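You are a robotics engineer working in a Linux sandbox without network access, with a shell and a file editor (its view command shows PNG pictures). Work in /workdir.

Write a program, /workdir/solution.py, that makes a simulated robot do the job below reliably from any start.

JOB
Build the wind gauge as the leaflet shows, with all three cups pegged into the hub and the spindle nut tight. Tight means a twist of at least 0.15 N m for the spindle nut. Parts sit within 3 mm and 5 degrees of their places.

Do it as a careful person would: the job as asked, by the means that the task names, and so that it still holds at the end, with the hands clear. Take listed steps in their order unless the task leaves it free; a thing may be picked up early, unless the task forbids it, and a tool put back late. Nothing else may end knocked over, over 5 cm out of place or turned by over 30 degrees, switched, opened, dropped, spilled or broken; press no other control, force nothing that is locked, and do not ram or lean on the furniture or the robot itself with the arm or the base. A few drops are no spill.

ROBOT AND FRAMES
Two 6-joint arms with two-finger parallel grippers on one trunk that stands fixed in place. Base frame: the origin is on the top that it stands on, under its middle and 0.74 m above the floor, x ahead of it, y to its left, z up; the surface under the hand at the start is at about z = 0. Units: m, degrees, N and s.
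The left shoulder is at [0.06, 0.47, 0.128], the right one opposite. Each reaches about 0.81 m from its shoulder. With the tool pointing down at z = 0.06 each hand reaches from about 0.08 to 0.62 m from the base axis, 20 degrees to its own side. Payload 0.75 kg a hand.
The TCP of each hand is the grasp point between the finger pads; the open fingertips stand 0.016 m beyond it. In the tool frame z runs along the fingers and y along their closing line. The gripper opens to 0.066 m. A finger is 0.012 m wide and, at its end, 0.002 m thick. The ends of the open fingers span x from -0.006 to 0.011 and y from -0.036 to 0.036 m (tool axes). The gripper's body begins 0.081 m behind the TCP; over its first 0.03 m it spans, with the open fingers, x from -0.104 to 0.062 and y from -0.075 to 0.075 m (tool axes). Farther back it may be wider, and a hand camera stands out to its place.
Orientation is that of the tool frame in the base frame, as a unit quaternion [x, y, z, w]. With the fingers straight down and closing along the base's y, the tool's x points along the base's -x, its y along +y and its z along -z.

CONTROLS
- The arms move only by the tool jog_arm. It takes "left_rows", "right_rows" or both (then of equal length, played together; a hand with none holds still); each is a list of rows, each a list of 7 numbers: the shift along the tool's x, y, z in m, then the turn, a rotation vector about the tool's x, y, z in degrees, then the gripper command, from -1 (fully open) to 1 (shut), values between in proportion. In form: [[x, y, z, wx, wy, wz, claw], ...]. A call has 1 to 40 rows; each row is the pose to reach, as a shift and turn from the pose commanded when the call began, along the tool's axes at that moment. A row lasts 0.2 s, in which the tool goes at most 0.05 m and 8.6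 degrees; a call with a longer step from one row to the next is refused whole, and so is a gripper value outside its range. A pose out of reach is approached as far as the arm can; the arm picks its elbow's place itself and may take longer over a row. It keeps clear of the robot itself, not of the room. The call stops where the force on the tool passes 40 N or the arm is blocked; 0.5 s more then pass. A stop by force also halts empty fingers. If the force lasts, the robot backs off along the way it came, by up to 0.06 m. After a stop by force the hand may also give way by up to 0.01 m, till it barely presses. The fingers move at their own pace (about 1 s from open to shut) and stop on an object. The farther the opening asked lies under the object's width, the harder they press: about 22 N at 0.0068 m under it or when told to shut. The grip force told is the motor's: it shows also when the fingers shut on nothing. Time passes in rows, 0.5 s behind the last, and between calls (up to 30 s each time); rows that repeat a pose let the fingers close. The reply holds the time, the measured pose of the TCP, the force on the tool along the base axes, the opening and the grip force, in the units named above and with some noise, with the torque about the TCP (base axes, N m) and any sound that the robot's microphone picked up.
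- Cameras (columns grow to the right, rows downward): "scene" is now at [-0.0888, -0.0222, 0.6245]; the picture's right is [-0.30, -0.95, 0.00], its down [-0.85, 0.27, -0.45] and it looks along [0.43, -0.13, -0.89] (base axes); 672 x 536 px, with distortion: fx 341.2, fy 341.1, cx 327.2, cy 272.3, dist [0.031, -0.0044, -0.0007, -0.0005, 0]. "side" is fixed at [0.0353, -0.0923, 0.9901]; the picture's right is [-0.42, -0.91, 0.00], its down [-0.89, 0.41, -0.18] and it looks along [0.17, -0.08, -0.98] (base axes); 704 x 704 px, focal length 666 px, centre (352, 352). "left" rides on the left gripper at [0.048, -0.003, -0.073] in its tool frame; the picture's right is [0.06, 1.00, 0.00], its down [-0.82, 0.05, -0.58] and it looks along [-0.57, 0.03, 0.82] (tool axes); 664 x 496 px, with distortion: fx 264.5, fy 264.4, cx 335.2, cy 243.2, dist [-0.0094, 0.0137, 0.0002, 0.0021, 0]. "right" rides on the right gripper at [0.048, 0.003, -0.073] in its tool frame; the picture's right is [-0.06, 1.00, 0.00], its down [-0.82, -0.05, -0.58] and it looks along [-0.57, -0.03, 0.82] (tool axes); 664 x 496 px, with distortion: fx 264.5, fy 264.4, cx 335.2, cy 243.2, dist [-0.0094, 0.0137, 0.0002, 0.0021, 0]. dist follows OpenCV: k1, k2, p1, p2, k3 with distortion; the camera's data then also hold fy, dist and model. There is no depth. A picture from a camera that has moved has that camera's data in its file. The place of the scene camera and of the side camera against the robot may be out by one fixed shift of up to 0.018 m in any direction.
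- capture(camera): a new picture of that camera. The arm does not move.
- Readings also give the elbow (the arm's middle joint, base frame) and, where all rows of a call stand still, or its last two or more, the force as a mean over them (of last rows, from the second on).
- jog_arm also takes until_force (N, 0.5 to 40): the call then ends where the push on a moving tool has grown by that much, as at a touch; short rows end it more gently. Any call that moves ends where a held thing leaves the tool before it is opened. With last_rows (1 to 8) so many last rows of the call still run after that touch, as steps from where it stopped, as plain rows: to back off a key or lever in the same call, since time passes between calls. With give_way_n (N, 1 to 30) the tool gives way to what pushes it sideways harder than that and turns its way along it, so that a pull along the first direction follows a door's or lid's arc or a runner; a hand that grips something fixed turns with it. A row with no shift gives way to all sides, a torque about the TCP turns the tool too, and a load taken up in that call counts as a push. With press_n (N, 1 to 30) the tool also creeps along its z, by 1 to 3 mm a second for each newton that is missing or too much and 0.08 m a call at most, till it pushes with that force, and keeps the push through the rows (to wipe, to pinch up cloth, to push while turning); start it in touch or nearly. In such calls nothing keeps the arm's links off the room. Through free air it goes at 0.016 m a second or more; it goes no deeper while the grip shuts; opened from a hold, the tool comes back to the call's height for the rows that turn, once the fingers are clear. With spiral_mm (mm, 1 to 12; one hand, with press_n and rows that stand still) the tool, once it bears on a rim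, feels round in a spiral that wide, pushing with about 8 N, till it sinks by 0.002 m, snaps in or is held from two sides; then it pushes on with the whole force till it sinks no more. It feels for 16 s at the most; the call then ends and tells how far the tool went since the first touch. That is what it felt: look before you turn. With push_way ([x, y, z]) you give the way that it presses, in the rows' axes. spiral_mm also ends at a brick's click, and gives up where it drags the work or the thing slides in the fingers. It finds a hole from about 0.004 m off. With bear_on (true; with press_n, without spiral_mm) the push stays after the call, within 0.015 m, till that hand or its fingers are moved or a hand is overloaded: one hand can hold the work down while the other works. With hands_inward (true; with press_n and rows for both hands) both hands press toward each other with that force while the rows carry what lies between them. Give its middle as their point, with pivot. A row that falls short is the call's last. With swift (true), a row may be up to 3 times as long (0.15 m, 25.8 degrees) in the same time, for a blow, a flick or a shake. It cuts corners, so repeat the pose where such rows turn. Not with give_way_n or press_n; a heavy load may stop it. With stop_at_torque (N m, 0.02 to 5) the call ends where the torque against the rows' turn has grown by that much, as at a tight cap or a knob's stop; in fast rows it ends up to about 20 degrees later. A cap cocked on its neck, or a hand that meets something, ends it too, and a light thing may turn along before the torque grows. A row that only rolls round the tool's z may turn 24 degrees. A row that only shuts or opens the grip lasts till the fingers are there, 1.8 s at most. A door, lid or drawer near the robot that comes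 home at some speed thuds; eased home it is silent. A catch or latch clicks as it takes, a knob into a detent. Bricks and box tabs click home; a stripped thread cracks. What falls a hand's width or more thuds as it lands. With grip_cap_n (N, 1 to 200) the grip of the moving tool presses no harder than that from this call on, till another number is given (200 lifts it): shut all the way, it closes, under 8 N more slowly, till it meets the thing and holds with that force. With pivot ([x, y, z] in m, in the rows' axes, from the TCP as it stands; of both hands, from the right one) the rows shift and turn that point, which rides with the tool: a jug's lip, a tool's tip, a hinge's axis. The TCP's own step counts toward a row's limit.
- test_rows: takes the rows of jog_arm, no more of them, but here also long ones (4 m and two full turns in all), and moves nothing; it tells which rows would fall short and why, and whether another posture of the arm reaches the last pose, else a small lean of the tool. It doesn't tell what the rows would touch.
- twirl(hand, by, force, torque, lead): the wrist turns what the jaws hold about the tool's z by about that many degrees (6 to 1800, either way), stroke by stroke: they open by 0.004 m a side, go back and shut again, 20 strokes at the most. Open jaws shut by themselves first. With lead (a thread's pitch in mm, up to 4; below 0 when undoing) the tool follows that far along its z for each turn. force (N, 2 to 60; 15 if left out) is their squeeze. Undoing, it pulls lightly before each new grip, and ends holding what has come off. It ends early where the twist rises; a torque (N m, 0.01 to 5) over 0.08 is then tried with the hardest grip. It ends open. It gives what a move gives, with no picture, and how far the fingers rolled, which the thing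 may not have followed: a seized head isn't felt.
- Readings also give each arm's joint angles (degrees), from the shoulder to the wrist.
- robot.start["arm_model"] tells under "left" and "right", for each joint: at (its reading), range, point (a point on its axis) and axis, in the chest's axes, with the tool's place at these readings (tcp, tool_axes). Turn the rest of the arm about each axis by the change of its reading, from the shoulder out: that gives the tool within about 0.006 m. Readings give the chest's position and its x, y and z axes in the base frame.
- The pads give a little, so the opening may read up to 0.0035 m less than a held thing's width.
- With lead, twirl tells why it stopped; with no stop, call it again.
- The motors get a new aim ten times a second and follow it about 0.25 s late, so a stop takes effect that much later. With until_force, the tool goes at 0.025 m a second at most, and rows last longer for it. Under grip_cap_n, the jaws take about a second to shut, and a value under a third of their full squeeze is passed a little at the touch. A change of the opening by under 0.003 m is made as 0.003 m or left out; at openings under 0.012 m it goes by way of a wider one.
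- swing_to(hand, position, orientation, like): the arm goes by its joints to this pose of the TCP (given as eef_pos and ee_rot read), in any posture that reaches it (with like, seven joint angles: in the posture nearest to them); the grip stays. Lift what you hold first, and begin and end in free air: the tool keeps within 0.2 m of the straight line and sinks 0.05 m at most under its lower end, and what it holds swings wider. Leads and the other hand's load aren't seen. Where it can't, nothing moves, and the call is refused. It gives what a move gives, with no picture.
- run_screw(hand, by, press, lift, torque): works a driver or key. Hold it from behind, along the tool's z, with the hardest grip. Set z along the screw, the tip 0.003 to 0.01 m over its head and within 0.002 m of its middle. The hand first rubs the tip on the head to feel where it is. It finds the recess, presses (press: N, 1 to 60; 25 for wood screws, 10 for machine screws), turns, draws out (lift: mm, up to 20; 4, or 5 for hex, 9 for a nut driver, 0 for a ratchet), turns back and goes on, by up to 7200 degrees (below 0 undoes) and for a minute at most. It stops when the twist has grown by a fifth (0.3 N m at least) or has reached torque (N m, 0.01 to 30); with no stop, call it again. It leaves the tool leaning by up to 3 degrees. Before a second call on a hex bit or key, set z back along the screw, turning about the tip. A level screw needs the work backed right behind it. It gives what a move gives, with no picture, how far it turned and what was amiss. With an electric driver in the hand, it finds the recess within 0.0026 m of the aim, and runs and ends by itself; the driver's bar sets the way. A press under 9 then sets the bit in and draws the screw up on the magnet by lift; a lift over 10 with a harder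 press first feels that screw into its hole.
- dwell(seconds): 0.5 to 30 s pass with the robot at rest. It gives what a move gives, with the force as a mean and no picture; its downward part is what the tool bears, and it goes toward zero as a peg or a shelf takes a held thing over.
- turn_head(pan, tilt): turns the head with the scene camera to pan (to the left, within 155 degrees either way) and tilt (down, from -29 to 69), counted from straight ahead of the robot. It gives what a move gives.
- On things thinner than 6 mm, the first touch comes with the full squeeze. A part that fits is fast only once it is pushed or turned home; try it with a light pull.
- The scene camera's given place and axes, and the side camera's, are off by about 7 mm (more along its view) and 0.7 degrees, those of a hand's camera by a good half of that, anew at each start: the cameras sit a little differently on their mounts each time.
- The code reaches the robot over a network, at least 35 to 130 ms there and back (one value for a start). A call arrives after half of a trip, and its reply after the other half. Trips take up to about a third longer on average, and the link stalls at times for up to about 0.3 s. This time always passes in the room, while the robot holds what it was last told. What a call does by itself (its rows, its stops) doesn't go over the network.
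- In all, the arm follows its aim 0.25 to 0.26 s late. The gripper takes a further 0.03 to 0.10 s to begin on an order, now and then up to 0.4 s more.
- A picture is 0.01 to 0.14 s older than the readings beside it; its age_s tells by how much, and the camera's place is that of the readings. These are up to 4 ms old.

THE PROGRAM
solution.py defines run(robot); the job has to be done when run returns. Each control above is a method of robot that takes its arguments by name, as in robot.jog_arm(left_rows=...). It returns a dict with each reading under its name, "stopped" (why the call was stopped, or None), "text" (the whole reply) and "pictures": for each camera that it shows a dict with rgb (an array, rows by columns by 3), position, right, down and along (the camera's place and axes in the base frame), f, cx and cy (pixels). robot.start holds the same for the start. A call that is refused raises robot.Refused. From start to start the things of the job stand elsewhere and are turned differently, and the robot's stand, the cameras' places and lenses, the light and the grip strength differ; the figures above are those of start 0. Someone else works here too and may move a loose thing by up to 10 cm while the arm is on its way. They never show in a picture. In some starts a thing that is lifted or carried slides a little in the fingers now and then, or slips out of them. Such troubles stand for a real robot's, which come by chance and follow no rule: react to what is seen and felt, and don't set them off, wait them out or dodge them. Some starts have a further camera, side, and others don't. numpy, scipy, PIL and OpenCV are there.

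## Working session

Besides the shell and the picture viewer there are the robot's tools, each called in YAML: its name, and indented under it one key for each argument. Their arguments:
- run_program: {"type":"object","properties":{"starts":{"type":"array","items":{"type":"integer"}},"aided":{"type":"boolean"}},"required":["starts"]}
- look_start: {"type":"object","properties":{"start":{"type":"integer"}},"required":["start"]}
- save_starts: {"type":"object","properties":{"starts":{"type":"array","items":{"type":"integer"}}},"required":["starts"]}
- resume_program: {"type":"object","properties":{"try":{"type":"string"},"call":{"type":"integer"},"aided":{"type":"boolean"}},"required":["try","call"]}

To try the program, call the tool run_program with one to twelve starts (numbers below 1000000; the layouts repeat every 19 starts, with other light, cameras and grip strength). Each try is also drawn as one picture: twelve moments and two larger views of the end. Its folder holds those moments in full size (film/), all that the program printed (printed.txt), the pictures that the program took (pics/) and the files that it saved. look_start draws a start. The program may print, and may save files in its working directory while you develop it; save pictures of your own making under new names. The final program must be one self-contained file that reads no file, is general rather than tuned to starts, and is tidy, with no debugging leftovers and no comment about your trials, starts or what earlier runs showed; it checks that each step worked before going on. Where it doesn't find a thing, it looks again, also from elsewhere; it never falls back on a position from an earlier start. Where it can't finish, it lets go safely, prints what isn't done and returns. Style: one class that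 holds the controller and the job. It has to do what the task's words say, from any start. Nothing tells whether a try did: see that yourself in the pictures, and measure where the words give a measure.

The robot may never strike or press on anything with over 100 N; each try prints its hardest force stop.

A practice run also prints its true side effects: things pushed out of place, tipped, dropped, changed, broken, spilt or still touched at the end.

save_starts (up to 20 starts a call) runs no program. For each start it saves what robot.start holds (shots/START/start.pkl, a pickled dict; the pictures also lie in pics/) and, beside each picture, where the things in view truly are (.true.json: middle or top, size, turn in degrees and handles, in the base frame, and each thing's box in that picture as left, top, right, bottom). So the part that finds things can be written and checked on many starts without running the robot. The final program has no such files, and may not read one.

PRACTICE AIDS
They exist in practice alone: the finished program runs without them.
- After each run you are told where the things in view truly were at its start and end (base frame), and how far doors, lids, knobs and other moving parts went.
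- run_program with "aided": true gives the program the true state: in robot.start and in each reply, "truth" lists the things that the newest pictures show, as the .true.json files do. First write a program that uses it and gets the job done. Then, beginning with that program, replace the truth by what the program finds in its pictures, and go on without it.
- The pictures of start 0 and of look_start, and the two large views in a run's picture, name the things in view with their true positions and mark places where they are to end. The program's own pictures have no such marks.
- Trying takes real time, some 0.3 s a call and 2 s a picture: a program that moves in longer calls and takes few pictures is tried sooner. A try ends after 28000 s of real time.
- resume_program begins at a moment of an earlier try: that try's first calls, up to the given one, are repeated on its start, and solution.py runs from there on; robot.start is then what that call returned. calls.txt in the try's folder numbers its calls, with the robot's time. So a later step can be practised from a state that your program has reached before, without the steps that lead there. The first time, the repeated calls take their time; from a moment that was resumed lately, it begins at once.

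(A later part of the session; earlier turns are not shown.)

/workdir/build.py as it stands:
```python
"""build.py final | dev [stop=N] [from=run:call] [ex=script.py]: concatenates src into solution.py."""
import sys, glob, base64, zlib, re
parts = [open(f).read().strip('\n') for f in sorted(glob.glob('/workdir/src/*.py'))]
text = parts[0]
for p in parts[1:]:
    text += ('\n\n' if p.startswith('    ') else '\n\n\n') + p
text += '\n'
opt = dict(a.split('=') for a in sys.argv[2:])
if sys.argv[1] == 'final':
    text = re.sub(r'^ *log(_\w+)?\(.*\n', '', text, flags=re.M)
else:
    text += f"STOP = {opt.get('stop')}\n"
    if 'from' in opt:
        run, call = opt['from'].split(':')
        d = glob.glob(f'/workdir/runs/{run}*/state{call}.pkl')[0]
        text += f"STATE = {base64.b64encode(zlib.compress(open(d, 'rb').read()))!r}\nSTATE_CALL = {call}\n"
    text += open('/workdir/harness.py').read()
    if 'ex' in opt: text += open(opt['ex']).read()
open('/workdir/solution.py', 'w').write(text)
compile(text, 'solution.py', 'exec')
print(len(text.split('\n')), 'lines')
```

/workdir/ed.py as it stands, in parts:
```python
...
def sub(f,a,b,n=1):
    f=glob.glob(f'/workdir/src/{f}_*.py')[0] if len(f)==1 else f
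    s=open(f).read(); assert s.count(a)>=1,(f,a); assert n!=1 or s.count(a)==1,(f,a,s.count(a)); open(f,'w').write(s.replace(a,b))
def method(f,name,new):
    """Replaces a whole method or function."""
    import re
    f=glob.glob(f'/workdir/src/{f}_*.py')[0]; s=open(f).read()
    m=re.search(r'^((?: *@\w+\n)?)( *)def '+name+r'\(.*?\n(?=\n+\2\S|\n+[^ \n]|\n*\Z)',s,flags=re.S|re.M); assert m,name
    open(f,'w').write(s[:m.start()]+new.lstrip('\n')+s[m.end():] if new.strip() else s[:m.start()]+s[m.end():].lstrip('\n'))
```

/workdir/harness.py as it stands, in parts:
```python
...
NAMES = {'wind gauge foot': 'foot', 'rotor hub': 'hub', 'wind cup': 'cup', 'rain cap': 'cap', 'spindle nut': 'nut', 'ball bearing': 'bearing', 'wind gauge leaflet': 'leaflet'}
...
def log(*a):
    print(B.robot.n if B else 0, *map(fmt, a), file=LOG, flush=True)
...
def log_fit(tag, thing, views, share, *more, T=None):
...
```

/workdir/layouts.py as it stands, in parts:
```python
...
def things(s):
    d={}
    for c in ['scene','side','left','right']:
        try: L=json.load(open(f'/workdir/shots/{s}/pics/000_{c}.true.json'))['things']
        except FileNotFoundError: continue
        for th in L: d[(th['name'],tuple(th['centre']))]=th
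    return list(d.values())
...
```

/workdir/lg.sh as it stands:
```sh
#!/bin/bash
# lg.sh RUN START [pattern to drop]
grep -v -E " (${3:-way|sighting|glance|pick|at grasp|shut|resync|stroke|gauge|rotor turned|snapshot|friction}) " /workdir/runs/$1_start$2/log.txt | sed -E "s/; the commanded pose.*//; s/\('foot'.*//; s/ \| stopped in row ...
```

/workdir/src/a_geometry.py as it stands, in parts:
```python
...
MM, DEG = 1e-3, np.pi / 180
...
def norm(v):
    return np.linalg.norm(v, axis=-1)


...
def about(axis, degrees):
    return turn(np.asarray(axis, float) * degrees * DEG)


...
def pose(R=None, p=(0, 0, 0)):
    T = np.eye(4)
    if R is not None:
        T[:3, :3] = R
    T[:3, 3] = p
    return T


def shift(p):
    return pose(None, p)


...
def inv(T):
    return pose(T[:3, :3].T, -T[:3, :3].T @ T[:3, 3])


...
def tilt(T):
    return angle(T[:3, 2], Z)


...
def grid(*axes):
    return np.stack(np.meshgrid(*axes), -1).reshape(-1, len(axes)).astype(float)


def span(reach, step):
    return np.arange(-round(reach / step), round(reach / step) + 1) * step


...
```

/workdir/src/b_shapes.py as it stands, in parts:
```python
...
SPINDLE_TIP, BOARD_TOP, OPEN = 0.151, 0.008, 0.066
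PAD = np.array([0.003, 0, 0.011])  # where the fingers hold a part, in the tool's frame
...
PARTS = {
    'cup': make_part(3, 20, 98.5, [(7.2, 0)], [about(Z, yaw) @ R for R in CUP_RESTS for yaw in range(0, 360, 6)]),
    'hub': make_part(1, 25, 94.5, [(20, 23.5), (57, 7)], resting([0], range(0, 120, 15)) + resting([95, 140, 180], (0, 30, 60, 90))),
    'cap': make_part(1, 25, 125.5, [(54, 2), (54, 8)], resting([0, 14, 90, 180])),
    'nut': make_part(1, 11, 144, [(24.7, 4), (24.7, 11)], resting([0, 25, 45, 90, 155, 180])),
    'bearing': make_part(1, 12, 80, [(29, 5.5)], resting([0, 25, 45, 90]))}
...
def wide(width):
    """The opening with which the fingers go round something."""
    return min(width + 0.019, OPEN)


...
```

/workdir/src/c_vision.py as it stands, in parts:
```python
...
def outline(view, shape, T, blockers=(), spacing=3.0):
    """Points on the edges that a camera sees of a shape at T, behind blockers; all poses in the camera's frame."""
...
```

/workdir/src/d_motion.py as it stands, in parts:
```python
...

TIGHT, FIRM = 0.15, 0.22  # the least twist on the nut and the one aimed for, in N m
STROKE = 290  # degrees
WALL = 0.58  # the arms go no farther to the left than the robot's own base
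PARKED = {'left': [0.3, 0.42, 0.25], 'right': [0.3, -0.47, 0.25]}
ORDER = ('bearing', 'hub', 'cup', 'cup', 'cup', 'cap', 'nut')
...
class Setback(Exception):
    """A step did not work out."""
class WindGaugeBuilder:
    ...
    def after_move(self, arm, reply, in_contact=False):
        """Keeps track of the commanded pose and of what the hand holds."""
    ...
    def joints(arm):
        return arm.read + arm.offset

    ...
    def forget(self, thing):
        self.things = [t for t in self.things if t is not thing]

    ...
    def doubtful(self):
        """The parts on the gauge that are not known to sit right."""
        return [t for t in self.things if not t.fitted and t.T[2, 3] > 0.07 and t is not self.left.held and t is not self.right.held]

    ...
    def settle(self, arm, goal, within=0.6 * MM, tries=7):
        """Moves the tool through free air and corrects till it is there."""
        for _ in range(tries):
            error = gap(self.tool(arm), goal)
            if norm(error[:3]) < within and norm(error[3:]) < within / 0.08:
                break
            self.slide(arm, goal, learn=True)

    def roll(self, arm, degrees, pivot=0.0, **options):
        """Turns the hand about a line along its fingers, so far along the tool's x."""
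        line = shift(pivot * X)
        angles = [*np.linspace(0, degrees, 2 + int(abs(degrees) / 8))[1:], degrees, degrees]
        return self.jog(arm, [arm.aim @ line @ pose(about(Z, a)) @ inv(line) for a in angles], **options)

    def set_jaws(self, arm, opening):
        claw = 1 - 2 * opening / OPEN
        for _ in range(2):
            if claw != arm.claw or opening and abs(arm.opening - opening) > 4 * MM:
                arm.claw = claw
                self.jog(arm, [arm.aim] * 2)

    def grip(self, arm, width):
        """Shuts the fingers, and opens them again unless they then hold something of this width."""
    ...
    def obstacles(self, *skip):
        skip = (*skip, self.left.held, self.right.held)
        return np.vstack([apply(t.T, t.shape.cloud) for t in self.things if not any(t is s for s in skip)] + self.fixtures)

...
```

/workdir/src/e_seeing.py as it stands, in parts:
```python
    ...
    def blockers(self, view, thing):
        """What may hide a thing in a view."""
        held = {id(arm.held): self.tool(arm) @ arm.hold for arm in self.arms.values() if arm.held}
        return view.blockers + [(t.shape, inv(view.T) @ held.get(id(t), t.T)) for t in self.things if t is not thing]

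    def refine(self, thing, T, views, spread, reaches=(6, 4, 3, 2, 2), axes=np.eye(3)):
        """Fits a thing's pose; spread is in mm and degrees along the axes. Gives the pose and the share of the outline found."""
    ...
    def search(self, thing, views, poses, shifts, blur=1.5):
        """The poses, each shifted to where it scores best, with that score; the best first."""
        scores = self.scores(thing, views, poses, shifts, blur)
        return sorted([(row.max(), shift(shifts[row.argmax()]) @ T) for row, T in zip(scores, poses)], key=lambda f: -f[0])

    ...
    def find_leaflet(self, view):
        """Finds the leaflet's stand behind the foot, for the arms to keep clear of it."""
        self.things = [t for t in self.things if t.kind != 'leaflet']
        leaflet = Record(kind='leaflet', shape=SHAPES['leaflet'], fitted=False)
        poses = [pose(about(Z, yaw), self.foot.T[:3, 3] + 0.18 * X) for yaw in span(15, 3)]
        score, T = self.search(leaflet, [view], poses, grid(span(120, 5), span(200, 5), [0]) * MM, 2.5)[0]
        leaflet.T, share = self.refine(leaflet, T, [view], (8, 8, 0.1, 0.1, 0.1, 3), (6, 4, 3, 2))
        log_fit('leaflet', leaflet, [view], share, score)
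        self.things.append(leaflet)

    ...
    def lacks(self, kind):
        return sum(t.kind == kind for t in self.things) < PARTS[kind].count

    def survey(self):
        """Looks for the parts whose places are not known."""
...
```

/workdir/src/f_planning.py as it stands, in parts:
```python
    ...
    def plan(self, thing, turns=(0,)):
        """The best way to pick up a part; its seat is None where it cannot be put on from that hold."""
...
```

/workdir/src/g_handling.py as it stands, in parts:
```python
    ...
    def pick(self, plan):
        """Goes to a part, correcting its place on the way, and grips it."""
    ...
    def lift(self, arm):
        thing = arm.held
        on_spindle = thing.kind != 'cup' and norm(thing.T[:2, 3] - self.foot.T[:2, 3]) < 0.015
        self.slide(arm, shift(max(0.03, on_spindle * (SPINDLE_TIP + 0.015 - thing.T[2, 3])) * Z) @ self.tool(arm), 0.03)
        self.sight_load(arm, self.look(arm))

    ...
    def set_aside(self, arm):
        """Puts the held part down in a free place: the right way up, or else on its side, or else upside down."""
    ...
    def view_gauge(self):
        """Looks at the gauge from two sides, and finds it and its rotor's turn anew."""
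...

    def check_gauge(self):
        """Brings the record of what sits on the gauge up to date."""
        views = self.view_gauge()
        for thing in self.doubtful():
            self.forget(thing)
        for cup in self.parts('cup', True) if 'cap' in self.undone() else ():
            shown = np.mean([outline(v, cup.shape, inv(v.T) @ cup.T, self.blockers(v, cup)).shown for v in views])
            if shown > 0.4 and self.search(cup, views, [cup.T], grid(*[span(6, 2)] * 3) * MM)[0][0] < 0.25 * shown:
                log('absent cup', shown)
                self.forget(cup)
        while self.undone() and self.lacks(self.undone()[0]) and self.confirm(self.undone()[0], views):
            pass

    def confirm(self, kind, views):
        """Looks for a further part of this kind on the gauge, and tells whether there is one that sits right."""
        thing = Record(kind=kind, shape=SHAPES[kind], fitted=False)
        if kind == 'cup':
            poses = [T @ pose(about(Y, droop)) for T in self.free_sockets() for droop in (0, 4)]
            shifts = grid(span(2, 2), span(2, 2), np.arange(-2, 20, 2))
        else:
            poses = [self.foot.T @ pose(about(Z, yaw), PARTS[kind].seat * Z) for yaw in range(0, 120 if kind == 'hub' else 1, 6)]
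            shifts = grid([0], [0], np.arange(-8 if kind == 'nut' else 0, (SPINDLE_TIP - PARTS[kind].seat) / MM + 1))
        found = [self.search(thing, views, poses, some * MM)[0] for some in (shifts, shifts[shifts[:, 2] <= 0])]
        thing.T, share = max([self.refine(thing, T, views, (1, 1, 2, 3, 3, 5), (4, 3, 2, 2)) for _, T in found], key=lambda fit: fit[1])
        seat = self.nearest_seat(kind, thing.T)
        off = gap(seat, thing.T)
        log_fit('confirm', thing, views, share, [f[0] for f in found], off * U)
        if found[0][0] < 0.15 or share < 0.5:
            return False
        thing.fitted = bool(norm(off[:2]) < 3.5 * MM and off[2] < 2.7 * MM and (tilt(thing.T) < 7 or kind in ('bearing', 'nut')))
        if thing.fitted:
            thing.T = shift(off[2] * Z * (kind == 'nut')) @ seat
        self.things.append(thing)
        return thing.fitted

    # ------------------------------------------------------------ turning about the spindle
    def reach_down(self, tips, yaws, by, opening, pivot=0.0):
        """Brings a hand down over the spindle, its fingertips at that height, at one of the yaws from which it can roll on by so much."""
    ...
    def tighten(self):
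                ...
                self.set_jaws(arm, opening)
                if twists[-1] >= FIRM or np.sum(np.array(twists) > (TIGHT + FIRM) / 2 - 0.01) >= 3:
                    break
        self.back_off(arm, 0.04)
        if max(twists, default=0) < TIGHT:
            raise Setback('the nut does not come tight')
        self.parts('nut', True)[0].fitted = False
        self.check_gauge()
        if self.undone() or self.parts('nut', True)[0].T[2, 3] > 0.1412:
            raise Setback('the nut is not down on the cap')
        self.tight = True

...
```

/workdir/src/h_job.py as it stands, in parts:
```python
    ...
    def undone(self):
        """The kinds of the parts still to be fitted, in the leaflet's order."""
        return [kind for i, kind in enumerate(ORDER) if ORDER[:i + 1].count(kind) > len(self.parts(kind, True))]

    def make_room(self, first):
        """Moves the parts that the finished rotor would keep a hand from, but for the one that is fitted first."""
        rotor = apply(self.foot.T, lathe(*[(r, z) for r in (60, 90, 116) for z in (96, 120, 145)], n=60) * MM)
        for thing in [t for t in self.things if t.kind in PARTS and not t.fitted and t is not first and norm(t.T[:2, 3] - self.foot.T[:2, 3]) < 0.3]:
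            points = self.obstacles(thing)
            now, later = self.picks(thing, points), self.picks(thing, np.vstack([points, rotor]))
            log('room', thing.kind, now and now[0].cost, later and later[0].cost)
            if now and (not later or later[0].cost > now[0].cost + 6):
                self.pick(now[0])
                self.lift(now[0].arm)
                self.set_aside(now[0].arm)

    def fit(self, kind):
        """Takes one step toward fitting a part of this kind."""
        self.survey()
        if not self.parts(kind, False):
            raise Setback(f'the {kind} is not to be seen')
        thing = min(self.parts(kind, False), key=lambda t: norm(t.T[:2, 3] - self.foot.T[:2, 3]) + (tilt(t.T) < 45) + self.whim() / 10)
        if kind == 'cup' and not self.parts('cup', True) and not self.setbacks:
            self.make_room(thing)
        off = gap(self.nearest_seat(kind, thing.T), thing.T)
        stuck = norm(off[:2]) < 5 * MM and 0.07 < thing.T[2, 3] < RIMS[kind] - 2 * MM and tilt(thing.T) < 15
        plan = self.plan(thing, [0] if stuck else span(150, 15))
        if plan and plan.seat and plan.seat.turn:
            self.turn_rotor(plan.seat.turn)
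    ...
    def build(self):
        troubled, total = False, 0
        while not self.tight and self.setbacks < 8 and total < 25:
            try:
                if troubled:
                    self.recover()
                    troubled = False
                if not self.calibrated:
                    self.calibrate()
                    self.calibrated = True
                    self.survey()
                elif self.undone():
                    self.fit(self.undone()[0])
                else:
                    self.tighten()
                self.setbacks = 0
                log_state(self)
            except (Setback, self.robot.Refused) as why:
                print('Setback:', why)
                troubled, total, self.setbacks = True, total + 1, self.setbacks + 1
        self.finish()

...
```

```bash
cd /workdir && ls runs | tr '\n' ' '; ls ex; grep -l -i "twist\|torque" ex/* old/*/* 2>/dev/null | head -20
```

```text
002_start1 003_start0 004_start0 004_start4 004_start5 005_start0 005_start4 006_start4 006_start7 007_start0 007_start5 008_start0 009_start0 010_start0 011_start0 012_start0 013_start0 014_start0 015_start0 016_start0 017_start0 018_start0 019_start0 020_start0 021_start0 022_start0 023_start0 023_start15 023_start5 023_start8 024_start0 025_start0 026_start1 026_start15 026_start2 026_start3 026_start4 026_start6 026_start7 026_start8 027_start0 027_start10 027_start11 027_start12 027_start13 027_start14 027_start16 027_start17 027_start18 027_start5 027_start9 028_start13 029_start17 030_start13 031_start20 031_start21 031_start22 031_start23 031_start24 031_start25 031_start26 031_start27 031_start30 031_start33 031_start34 031_start35 032_start13 common.py
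e1.py
e10.py
e11.py
e2.py
e3.py
e4.py
e5.py
e6.py
e7.py
e8.py
e9.py
press.py
stuck.py
torque.py
toss.py
ex/common.py
ex/e10.py
ex/e11.py
ex/e6.py
ex/e7.py
ex/e9.py
ex/torque.py
old/src_ctx2/a_geometry.py
old/src_ctx4/a_geometry.py
old/src_ctx4/d_motion.py
old/src_ctx4/g_handling.py
old/src_ctx5/a_geometry.py
old/src_ctx5/d_motion.py
old/src_ctx5/g_handling.py
old/src_ctx6/a_geometry.py
old/src_ctx6/d_motion.py
old/src_ctx6/g_handling.py
```

```bash
cd /workdir && cat > ex/torque2.py <<'EOF'

def yaws(b):
    tr = b.robot.r.capture(camera='scene')['truth']; b.robot.n += 1
    d = {NAMES[t['name']]: t['yaw'] for t in tr if NAMES.get(t['name']) in ('nut', 'foot')}
    return d.get('nut'), d.get('foot')
def experiment(b):
    width = PARTS['nut'].width; opening = wide(width)
    arm, T = b.reach_down(0.142, range(0, 360, 5), 120, opening, PAD[0])
    T = T @ shift(PAD[0] * X) @ pose(about(Z, 50)) @ shift(-PAD[0] * X)
    b.settle(arm, T, 0.6 * MM)
    log('before', yaws(b))
    fr = []
    for s in (1, 1, 1, 1, -1, -1, -1, -1):
        b.roll(arm, 2.5 * s, PAD[0]); fr.append(arm.twist)
    log('free', fr)
    for rep in range(2):
        b.settle(arm, T, 0.6 * MM); b.grip(arm, width); log('gripped', arm.twist, yaws(b))
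        for k in range(14):
            b.roll(arm, -2.5, PAD[0]); log('undo', k, arm.twist, b.joints(arm)[5] / DEG, yaws(b))
        for k in range(19):
            r = b.roll(arm, 2.5, PAD[0]); log('do', k, arm.twist, b.joints(arm)[5] / DEG, yaws(b), r[arm.hand + '_contact_force'])
        b.set_jaws(arm, opening)
        if rep == 0:
            b.settle(arm, T, 0.6 * MM); b.grip(arm, width); b.roll(arm, -40, PAD[0]); b.set_jaws(arm, opening); b.settle(arm, T, 0.6 * MM)
            log('loosened', yaws(b))
            for torque in (0.05, 0.1, 0.15, 0.2, 0.25):
                r = b.robot.twirl(hand=arm.hand, by=60, torque=torque, lead=0.85)
                b.after_move(arm, r, True); arm.claw = 1 - 2 * arm.opening / OPEN
                log('twirl', torque, yaws(b), arm.opening / MM)
                b.set_jaws(arm, opening); b.settle(arm, T, 0.6 * MM)
EOF
python3 build.py dev from=027_start13:628 ex=ex/torque2.py
```

```text
1701 lines
```

resume_program:
  try: "027_start13"
  call: 628
  aided: true

```text
start 13: the program ran to its end; ended at 1443 s after 234 calls; force stops 0; side effects: none; picture: runs/033_start13/film.png
truly, at the start (base frame, m): ball bearing middle [0.32, -0.165, 0.007], turned -135.0 degrees; rotor hub middle [0.329, -0.283, 0.024], turned -92.0 degrees; wind cup middle [0.185, 0.07, 0.009], turned 38.0 degrees; wind cup middle [0.331, 0.171, 0.033], turned -94.0 degrees; wind cup middle [0.413, 0.091, 0.012], turned -137.0 degrees; rain cap middle [0.212, -0.038, 0.006], turned 91.0 degrees; spindle nut middle [0.478, -0.315, 0.015], turned -77.0 degrees; wind gauge foot middle [0.337, -0.05, 0.076], turned -90.0 degrees; wind gauge cup board middle [0.33, 0.177, 0.015], turned -94.0 degrees; wind gauge leaflet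 middle [0.608, -0.043, 0.133], turned -89.0 degrees; wind gauge hub board middle [0.334, -0.293, 0.012], turned -92.0 degrees
truly, at the end (base frame, m): rotor hub middle [0.338, -0.047, 0.11], turned -9.0 degrees; wind cup middle [0.291, -0.091, 0.119], turned -129.0 degrees; wind cup middle [0.359, -0.178, 0.009], turned 161.0 degrees; wind cup middle [0.323, 0.016, 0.118], turned 111.0 degrees; rain cap middle [0.338, -0.047, 0.131], turned 76.0 degrees; spindle nut middle [0.338, -0.047, 0.145], turned 145.0 degrees; wind gauge foot middle [0.338, -0.047, 0.076], turned -56.0 degrees; wind gauge leaflet middle [0.608, -0.043, 0.133], turned -89.0 degrees; wind gauge cup board middle [0.329, 0.176, 0.015], turned -94.0 degrees; wind gauge hub board middle [0.334, -0.293, 0.012], turned -92.0 degrees
```

```bash
cd /workdir && cut -c1-330 runs/033_start13/log.txt
```

```text
628 way 2 2.00 [21.9 25.  70. ]
634 gauge  share 0.83 [0.8 0.7 0.7] [-0.1  0.4 -0.6]
649 before (115.0, -90.0)
657 free [0.09 0.11 0.13 0.11 -0.14 -0.13 -0.15 -0.13]
660 shut 24.20
661 gripped -0.05 (115.0, -90.0)
663 undo 0 -0.42 -14.81 (116.0, -90.0)
665 undo 1 -0.39 -17.33 (119.0, -90.0)
667 undo 2 -0.34 -19.81 (121.0, -90.0)
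669 undo 3 -0.35 -22.45 (124.0, -90.0)
671 undo 4 -0.27 -25.14 (126.0, -90.0)
673 undo 5 -0.25 -27.43 (129.0, -90.0)
675 undo 6 -0.22 -30.09 (131.0, -90.0)
677 undo 7 -0.21 -32.53 (134.0, -90.0)
679 undo 8 -0.21 -35.31 (137.0, -90.0)
681 undo 9 -0.13 -37.69 (139.0, -90.0)
683 undo 10 -0.15 -40.23 (142.0, -90.0)
685 undo 11 -0.15 -42.70 (144.0, -90.0)
687 undo 12 -0.13 -45.21 (147.0, -90.0)
689 undo 13 -0.13 -47.60 (149.0, -90.0)
691 do 0 0.12 -46.02 (147.0, -90.0) [2.60 4.30 2.80]
693 do 1 0.13 -43.40 (145.0, -90.0) [2.90 4.20 2.80]
695 do 2 0.16 -40.76 (142.0, -90.0) [2.80 4.20 3.70]
697 do 3 0.16 -38.63 (140.0, -90.0) [2.10 3.80 3.30]
699 do 4 0.15 -35.91 (137.0, -90.0) [3.60 3.40 2.50]
701 do 5 0.14 -33.50 (135.0, -90.0) [2.70 4.60 2.90]
703 do 6 0.20 -31.02 (133.0, -90.0) [3.60 3.90 3.30]
705 do 7 0.27 -28.52 (130.0, -90.0) [2.30 3.40 2.70]
707 do 8 0.28 -26.51 (128.0, -90.0) [0.60 1.00 0.90]
709 do 9 0.27 -23.91 (126.0, -90.0) [3.00 3.50 1.50]
711 do 10 0.31 -21.41 (123.0, -90.0) [0.10 0.80 1.10]
713 do 11 0.38 -19.12 (121.0, -90.0) [0.70 0.80 1.50]
715 do 12 0.39 -16.42 (118.0, -90.0) [3.70 3.20 3.30]
717 do 13 0.38 -13.90 (116.0, -90.0) [0.10 1.00 2.10]
719 do 14 0.41 -11.82 (114.0, -90.0) [1.30 0.50 0.70]
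721 do 15 0.44 -9.11 (112.0, -90.0) [-0.20 0.20 1.60]
723 do 16 0.50 -6.62 (110.0, -90.0) [2.10 2.80 2.90]
725 do 17 0.57 -4.40 (110.0, -90.0) [1.00 0.90 2.90]
727 do 18 0.54 -2.09 (110.0, -90.0) [5.80 7.80 5.10]
735 shut 24.40
745 loosened (151.0, -90.0)
746 TEXT twirl fingers rolled: 16.0 | strokes: 2 | stopped: the twist at the wrist rose to the torque asked for
747 twirl 0.05 (133.0, -90.0) 38.70
756 TEXT twirl fingers rolled: 16.0 | strokes: 2 | stopped: the twist at the wrist rose to the torque asked for
757 twirl 0.10 (127.0, -90.0) 66.00
760 FORCE jog_arm right [-13.20 -19.70 -20.70]
761 FORCE jog_arm right [-9.00 -15.40 -21.10]
762 FORCE jog_arm right [-10.50 -17.00 -26.50]
765 FORCE jog_arm right [-10.80 -16.60 -26.60]
766 FORCE jog_arm right [-9.80 -15.10 -24.80]
767 TEXT twirl fingers rolled: 0.0 | strokes: 0 | stopped: the grip shut on nothing
768 twirl 0.15 (162.0, -56.0) 38.50
774 TEXT twirl fingers rolled: 26.0 | strokes: 2 | stopped: the twist at the wrist rose to the torque asked for
775 twirl 0.20 (155.0, -56.0) 39.60
781 TEXT twirl stopped: the force on the tool changed by as much as was asked; the commanded pose is now the measured one | fingers rolled: 25.0 | strokes: 1
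782 twirl 0.25 (152.0, -56.0) 65.80
794 shut 24.20
795 gripped -0.06 (152.0, -56.0)
797 undo 0 -0.24 -15.03 (152.0, -56.0)
799 undo 1 -0.30 -17.52 (152.0, -56.0)
801 undo 2 -0.39 -19.72 (152.0, -56.0)
803 undo 3 -0.37 -22.39 (154.0, -56.0)
805 undo 4 -0.35 -25.03 (157.0, -56.0)
807 undo 5 -0.28 -27.53 (159.0, -56.0)
809 undo 6 -0.26 -30.10 (162.0, -56.0)
811 undo 7 -0.24 -32.30 (164.0, -56.0)
813 undo 8 -0.21 -34.96 (167.0, -56.0)
815 undo 9 -0.19 -37.78 (169.0, -56.0)
817 undo 10 -0.15 -40.00 (172.0, -56.0)
819 undo 11 -0.15 -42.78 (174.0, -56.0)
821 undo 12 -0.16 -44.99 (177.0, -56.0)
823 undo 13 -0.16 -47.74 (179.0, -56.0)
825 do 0 0.15 -46.01 (178.0, -56.0) [5.20 7.10 3.50]
827 do 1 0.10 -43.62 (175.0, -56.0) [0.00 -1.60 -0.30]
829 do 2 0.15 -40.92 (172.0, -56.0) [-0.60 -1.70 0.20]
831 do 3 0.19 -38.51 (170.0, -56.0) [0.50 -0.60 -0.10]
833 do 4 0.25 -36.19 (168.0, -56.0) [-1.00 -1.60 0.60]
835 do 5 0.22 -33.59 (165.0, -56.0) [-0.30 -2.60 -0.50]
837 do 6 0.29 -30.87 (163.0, -56.0) [-0.70 -1.40 0.20]
839 do 7 0.28 -28.60 (160.0, -56.0) [0.40 -1.30 0.70]
841 do 8 0.34 -26.12 (158.0, -56.0) [-1.20 -2.00 0.60]
843 do 9 0.37 -23.58 (155.0, -56.0) [-1.00 -2.40 0.90]
845 do 10 0.40 -21.10 (153.0, -56.0) [-2.90 -5.30 0.60]
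847 do 11 0.40 -18.93 (151.0, -56.0) [2.60 2.70 1.60]
849 do 12 0.41 -16.50 (149.0, -56.0) [2.60 3.40 2.20]
851 do 13 0.42 -13.80 (146.0, -56.0) [-1.50 -5.00 0.20]
853 do 14 0.47 -11.28 (145.0, -56.0) [1.90 3.40 3.00]
855 do 15 0.55 -9.31 (145.0, -56.0) [0.20 -0.20 0.70]
857 do 16 0.56 -6.72 (145.0, -56.0) [2.20 2.30 2.00]
859 do 17 0.49 -4.03 (145.0, -56.0) [-4.50 -8.10 0.40]
861 do 18 0.52 -1.53 (145.0, -56.0) [-4.60 -8.20 -0.10]
```

```bash
cd /workdir && cp -r src old/src_ctx7 && cat ed.py && python3 - <<'EOF'
from ed import *
sub('d', "TIGHT, FIRM = 0.15, 0.22", "TIGHT, FIRM = 0.15, 0.24")
method('g', 'check_gauge', '''    def check_gauge(self):
        """Brings the record of what sits on the gauge up to date."""
        views, expected = self.view_gauge(), [t.kind for t in self.doubtful()]
        for cup in self.parts('cup', True):
            shown = np.mean([outline(v, cup.shape, inv(v.T) @ cup.T, self.blockers(v, cup)).shown for v in views])
            score = self.search(cup, views, [cup.T], grid(*[span(6, 2)] * 3) * MM)[0][0]
            log('cup seen', shown, score)
            if shown > 0.4 and score < 0.25 * shown:
                self.forget(cup)
        for thing in self.doubtful():
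            self.forget(thing)
        for kind in self.undone():
            if self.lacks(kind) and kind in expected + self.undone()[:1]:
                self.confirm(kind, views)
''')
sub('g', '''        """Looks for a further part of this kind on the gauge, and tells whether there is one that sits right."""''', '''        """Looks for a further part of this kind on the gauge, and notes whether it sits right."""''')
sub('g', '''        if found[0][0] < 0.15 or share < 0.5:
            return False
        thing.fitted = bool(norm(off[:2]) < 3.5 * MM and off[2] < 2.7 * MM and (tilt(thing.T) < 7 or kind in ('bearing', 'nut')))
        if thing.fitted:
            thing.T = shift(off[2] * Z * (kind == 'nut')) @ seat
        self.things.append(thing)
        return thing.fitted
''', '''        if found[0][0] > 0.15 and share > 0.5:
            thing.fitted = bool(norm(off[:2]) < 3.5 * MM and off[2] < 2.7 * MM and (tilt(thing.T) < 7 or kind in ('bearing', 'nut')))
            if thing.fitted:
                thing.T = shift(off[2] * Z * (kind == 'nut')) @ seat
            self.things.append(thing)
''')
sub('g', '''        if self.undone() or self.parts('nut', True)[0].T[2, 3] > 0.1412:
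            raise Setback('the nut is not down on the cap')
''', '''        if self.undone():
            raise Setback(f'the {self.undone()[0]} does not sit right')
        if self.parts('nut', True)[0].T[2, 3] > NUT_DOWN:
            raise Setback('the nut is not down on the cap')
''')
sub('d', "STROKE = 290  # degrees\n", "STROKE = 290  # degrees\nNUT_DOWN = 0.1412  # the nut's underside is lower than this once it is on the cap\n")
sub('h', '''            if now and (not later or later[0].cost > now[0].cost + 6):
                self.pick(now[0])
                self.lift(now[0].arm)
                self.set_aside(now[0].arm)
''', '''            if now and (not later or later[0].cost > now[0].cost + 6):
                self.move_away(now[0])

    def move_away(self, plan):
        self.pick(plan)
        self.lift(plan.arm)
        self.set_aside(plan.arm)

    def uncover(self):
        """Takes the cap off again, as no cup goes in under it."""
        cap = self.parts('cap', True)[0]
        picks = self.picks(cap, self.obstacles(cap))
        if self.parts('nut', True) or not picks:
            raise Setback('a cup is missing under the cap')
        cap.fitted = False
        self.move_away(picks[0])
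''')
sub('h', '''        self.survey()
        if not self.parts(kind, False):''', '''        if kind == 'cup' and self.parts('cap', True):
            self.uncover()
        self.survey()
        if not self.parts(kind, False):''')
EOF
cat > ex/uncover.py <<'EOF'

def experiment(b):
    b.check_gauge()
    log('undone', b.undone())
    b.build()
EOF
ls runs/027_start13/state*; python3 build.py dev from=027_start13:490 ex=ex/uncover.py
```

```text
import glob
def sub(f,a,b,n=1):
    f=glob.glob(f'/workdir/src/{f}_*.py')[0] if len(f)==1 else f
    s=open(f).read(); assert s.count(a)>=1,(f,a); assert n!=1 or s.count(a)==1,(f,a,s.count(a)); open(f,'w').write(s.replace(a,b))
def method(f,name,new):
    """Replaces a whole method or function."""
    import re
    f=glob.glob(f'/workdir/src/{f}_*.py')[0]; s=open(f).read()
    m=re.search(r'^((?: *@\w+\n)?)( *)def '+name+r'\(.*?\n(?=\n+\2\S|\n+[^ \n]|\n*\Z)',s,flags=re.S|re.M); assert m,name
    open(f,'w').write(s[:m.start()]+new.lstrip('\n')+s[m.end():] if new.strip() else s[:m.start()]+s[m.end():].lstrip('\n'))
runs/027_start13/state144.pkl
runs/027_start13/state203.pkl
runs/027_start13/state345.pkl
runs/027_start13/state389.pkl
runs/027_start13/state445.pkl
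runs/027_start13/state490.pkl
runs/027_start13/state527.pkl
runs/027_start13/state628.pkl
runs/027_start13/state97.pkl
1693 lines
```

resume_program:
  try: "027_start13"
  call: 490
  aided: true

```text
start 13: the program ran to its end; ended at 1488 s after 353 calls; force stops 0; side effects: none; picture: runs/034_start13/film.png
truly, at the start (base frame, m): ball bearing middle [0.32, -0.165, 0.007], turned -135.0 degrees; rotor hub middle [0.329, -0.283, 0.024], turned -92.0 degrees; wind cup middle [0.185, 0.07, 0.009], turned 38.0 degrees; wind cup middle [0.331, 0.171, 0.033], turned -94.0 degrees; wind cup middle [0.413, 0.091, 0.012], turned -137.0 degrees; rain cap middle [0.212, -0.038, 0.006], turned 91.0 degrees; spindle nut middle [0.478, -0.315, 0.015], turned -77.0 degrees; wind gauge foot middle [0.337, -0.05, 0.076], turned -90.0 degrees; wind gauge cup board middle [0.33, 0.177, 0.015], turned -94.0 degrees; wind gauge leaflet middle [0.608, -0.043, 0.133], turned -89.0 degrees; wind gauge hub board middle [0.334, -0.293, 0.012], turned -92.0 degrees
truly, at the end (base frame, m): ball bearing middle [0.337, -0.05, 0.087], turned -139.0 degrees; rotor hub middle [0.337, -0.05, 0.11], turned -165.0 degrees; wind cup middle [0.362, 0.009, 0.119], turned 75.0 degrees; wind cup middle [0.273, -0.058, 0.119], turned -165.0 degrees; wind cup middle [0.375, -0.102, 0.118], turned -45.0 degrees; rain cap middle [0.336, -0.05, 0.131], turned 90.0 degrees; spindle nut middle [0.337, -0.05, 0.145], turned 81.0 degrees; wind gauge hub board middle [0.334, -0.293, 0.012], turned -92.0 degrees; wind gauge cup board middle [0.327, 0.177, 0.015], turned -93.0 degrees
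Setback: the cup had to be put down for a better hold
The wind gauge is built and its nut is tight.
```

```bash
cd /workdir && W=170 ./lg.sh 034 13
```

```text
497 cup seen 0.75 0.55
497 cup seen 0.70 0.48
497 cup seen 0.58 0.03
497 confirm cup at [395.6 -78.9 123.3] tilt 0 err [109.6  10.1   4.3] t3 share 0.03 [0.03 0.02] [ 2.4 -1.3  3.9  0.1  0.  -1. ]
497 undone [cup nut]
511 load cap at [335.2 -49.7 174.8] tilt 1 err [-1.8  1.3  0.8] t0 share 0.80 [ 0.6 -0.5  0.1 -0.4  1.2  0. ]
514 load cap at [ 140.6 -119.2   70.9] tilt 4 err [-1.4  0.8  0.9] t5 share 0.80 [-0.1 -0.   0.1 -0.4  0.1  0. ]
528 inspect cap at [ 138.7 -120.1    7.4] tilt 0 err [-2.3  0.9  1.4] t0 share 0.90 [0.90 0.84 0.79 0.82 0.13 0.13] 0.61 0.65
538 inspect cup at [ 351.7 -226.8   24.6] tilt 90 err [ -0.3 -34.8  12.6] t90 share 0.29 [0.29 0.27 0.15 0.18 0.16 0.23 0.25 0.18 0.12 0.11] 0.26 0.27
544 inspect cup at [ 349.9 -192.1   10.4] tilt 91 err [-2.1 -0.1 -1.6] t90 share 0.81 [0.81 0.81 0.45 0.43 0.80 0.80 0.39 0.40 0.31 0.27] 0.59 0.72
568 cup seen 0.80 0.54
568 cup seen 0.82 0.61
568 plan cup right 2.30 inf [ 18.6   3.2 121.8  41.7  54.4 -99.3] [ 0.4 -0.9 -0. ]
585 load cup at [ 350.5 -190.    42. ] tilt 90 err [-2.5  2.  -1. ] t90 share 0.77 [ 0.1 -0.2 -0.9 -0.4 -0.2  0.1]
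588 load cup at [ 354.5 -445.2   71.4] tilt 91 err [-2.5  1.8 -0.6] t90 share 0.84 [ 0.2 -0.2 -0.8 -0.3  1.2 -0.1]
599 inspect cup at [ 353.7 -446.3    9.2] tilt 90 err [-2.3  0.7  0.2] t90 share 0.89 [0.89 0.57 0.88 0.53 0.58 0.41 0.52 0.44 0.35 0.36] 0.69 0.70
599 SETBACK the cup had to be put down for a better hold
606 cup seen 0.80 0.53
606 cup seen 0.79 0.59
606 plan cup right 2.05 3.49 [   9.1   -7.7  126.4  -10.2   57.9 -106.3] [-0.4 -0.9 -0. ]
622 load cup at [ 354.3 -444.2   40.5] tilt 91 err [-2.7  1.8  0.5] t91 share 0.91 [-0.  -0.7 -0.4 -0.4 -0.1 -0.5]
626 load cup at [279.9 -89.  174. ] tilt 1 err [-3.1  1.  -1. ] t1 share 0.92 [-0.3  0.3  1.2  0.2 -1.   0.4]
637 over [289.2 -72.4 139. ] ('cup', [0.274, -0.058, 0.141], -165.0, 1) 
644 lowered cup 0.36
654 cup seen 0.60 0.44
654 cup seen 0.83 0.63
654 confirm cup at [270.  -57.5 118.6] tilt 4 err [-3.   0.5 -0.4] t2 share 0.73 [0.69 0.67] [ 0.1  0.1  1.5  2.4 -2.6 -0.9]
654 plan cap right 0.37 0.97 [  77.7    5.2  110.9    0.    63.8 -132.7] [ 0.  0. -1.]
669 load cap at [ 138.8 -119.9   36.6] tilt 0 err [-3.2  1.1  0.6] t0 share 0.90 [-0.1 -0.5  0.4 -0.3  0.   0. ]
673 load cap at [362.4 -77.  173.1] tilt 1 err [-2.6  1.   1.1] t2 share 0.91 [ 0.1  0.   3.6 -0.2 -0.7  0. ]
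678 over [337.7 -51.9 176.5] ('cap', [0.337, -0.05, 0.162], 90.0, 0) 
688 lowered cap -1.01
696 cup seen 0.66 0.48
696 cup seen 0.65 0.50
696 cup seen 0.80 0.56
696 confirm cap at [334.4 -50.1 131.5] tilt 1 err [-2.6 -0.1  0.5] t0 share 0.87 [0.38 0.38] [-0.8 -0.6  0.1  0.6 -0.3  0. ]
696 plan nut right 0.00 0.00 [20.1 20.2 87.9 -0.  72.  65.7] [ 0.  0. -1.]
710 load nut at [ 474.8 -314.9   42.6] tilt 0 err [-2.2  0.1 -1.4] t0 share 0.71 [-0.6 -0.3 -0.3 -0.1 -0.1 -0. ]
716 load nut at [315.  -14.1 177.8] tilt 1 err [-2.   2.9 -2.2] t1 share 0.77 [ 0.2 -0.1  0.3  0.   1.  -0. ]
727 over [332.8 -45.3 176.7] ('nut', [0.337, -0.051, 0.166], 89.0, 1) 
731 lowered nut -1.22
740 cup seen 0.55 0.41
740 cup seen 0.58 0.44
740 cup seen 0.64 0.48
740 confirm nut at [334.3 -49.7 150.3] tilt 1 err [-2.7  0.3 -0.7] t0 share 0.84 [0.69 0.69] [ 0.3  0.2 -0.7 -0.7  0.6  0. ]
816 TEXT jog_arm stopped in row 19 (right hand): the torque grew by the amount asked
832 twist [330.5 -50.5 158.4] [0.25 0.22 0.23 0.28] ('nut', [0.337, -0.05, 0.145], 81.0, 0) 
842 cup seen 0.55 0.41
842 cup seen 0.57 0.42
842 cup seen 0.64 0.49
842 confirm nut at [333.8 -49.6 144.1] tilt 0 err [-3.2  0.4 -0.9] t0 share 0.79 [0.71 0.71] [ 0.3  0.2 -6.9  0.1  0.2 -0. ]
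```

View /workdir/runs/034_start13/film.png

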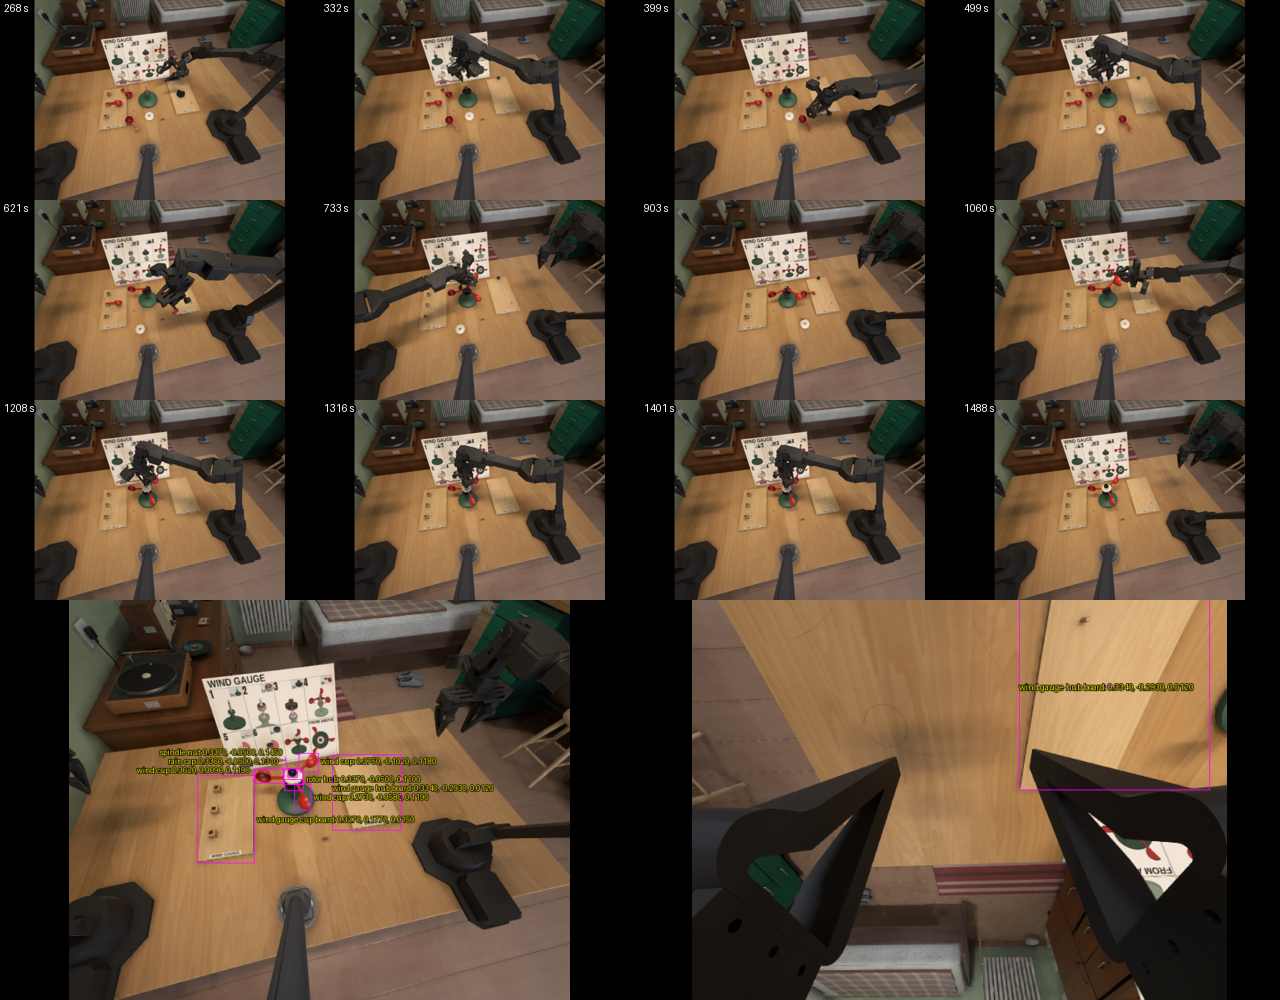

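```bash
cd /workdir && python3 build.py final && (python3 -m pyflakes solution.py 2>/dev/null || echo "no pyflakes"); python3 - <<'EOF'
import ast,re
src=open('/workdir/solution.py').read(); tree=ast.parse(src)
for fn in ast.walk(tree):
    if isinstance(fn,ast.FunctionDef):
        st={};ld=set()
        for n in ast.walk(fn):
            if isinstance(n,ast.Name):
                (ld.add(n.id) if isinstance(n.ctx,ast.Load) else st.setdefault(n.id,n.lineno))
        for a in fn.args.args: st.setdefault(a.arg,fn.lineno)
        un=[(k,v) for k,v in st.items() if k not in ld and k not in('_','self')]
        if un: print(fn.name,un)
names=[n.name for n in ast.walk(tree) if isinstance(n,ast.FunctionDef)]+[t.id for n in tree.body if isinstance(n,ast.Assign) for tt in n.targets for t in ast.walk(tt) if isinstance(t,ast.Name)]
for k in names:
    if len(re.findall(r'\b'+k+r'\b',src))<2: print('unused',k)
L=[len(l) for l in src.split('\n')]
print('>120',sum(l>120 for l in L),'>130',sum(l>130 for l in L),'>140',sum(l>140 for l in L),max(L))
EOF
grep -n "log" solution.py
```

```text
1558 lines
no pyflakes
find_leaflet [('score', 897), ('share', 898)]
unused on_level
unused run
unused __init__
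>120 69 >130 41 >140 14 162
356:    r, g, b = np.moveaxis(np.log(np.maximum(rgb, 0) + 6), -1, 0)
380:    r, g, b = np.moveaxis(np.log(rgb + 6), -1, 0)
```

```bash
cd /workdir && python3 - <<'EOF'
from ed import *
method('c','on_level','')
sub('e','''        score, T = self.search(leaflet, [view], poses, grid(span(120, 5), span(200, 5), [0]) * MM, 2.5)[0]
        leaflet.T, share = self.refine(leaflet, T, [view], (8, 8, 0.1, 0.1, 0.1, 3), (6, 4, 3, 2))
        log_fit('leaflet', leaflet, [view], share, score)
''','''        T = self.search(leaflet, [view], poses, grid(span(120, 5), span(200, 5), [0]) * MM, 2.5)[0][1]
        leaflet.T = self.refine(leaflet, T, [view], (8, 8, 0.1, 0.1, 0.1, 3), (6, 4, 3, 2))[0]
        log_fit('leaflet', leaflet, [view], 0)
''')
EOF
grep -n -B4 -A3 "^def sample" src/c_vision.py; python3 build.py dev; python3 -c "
import random; random.seed(1)
for l in (8,9,10,12,13,17,18,0,3,6,16,5): print(19*random.randrange(50,5000)+l, end=',')"
```

```text
49-    return np.stack([view.K[0, 0] * (x * k + 2 * p1 * x * y + p2 * (r2 + 2 * x * x)) + view.K[0, 2],
50-                     view.K[1, 1] * (y * k + p1 * (r2 + 2 * y * y) + 2 * p2 * x * y) + view.K[1, 2]], -1)
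51-
52-
53:def sample(image, uv):
54-    uv = np.clip(uv, -5, 5000).astype(np.float32)
55-    return cv2.remap(image, uv[..., 0], uv[..., 1], cv2.INTER_LINEAR, borderMode=cv2.BORDER_REPLICATE)
56-
1679 lines
21858,89537,10764,40653,19298,78069,70926,74442,60024,33617,15558,76879,
```

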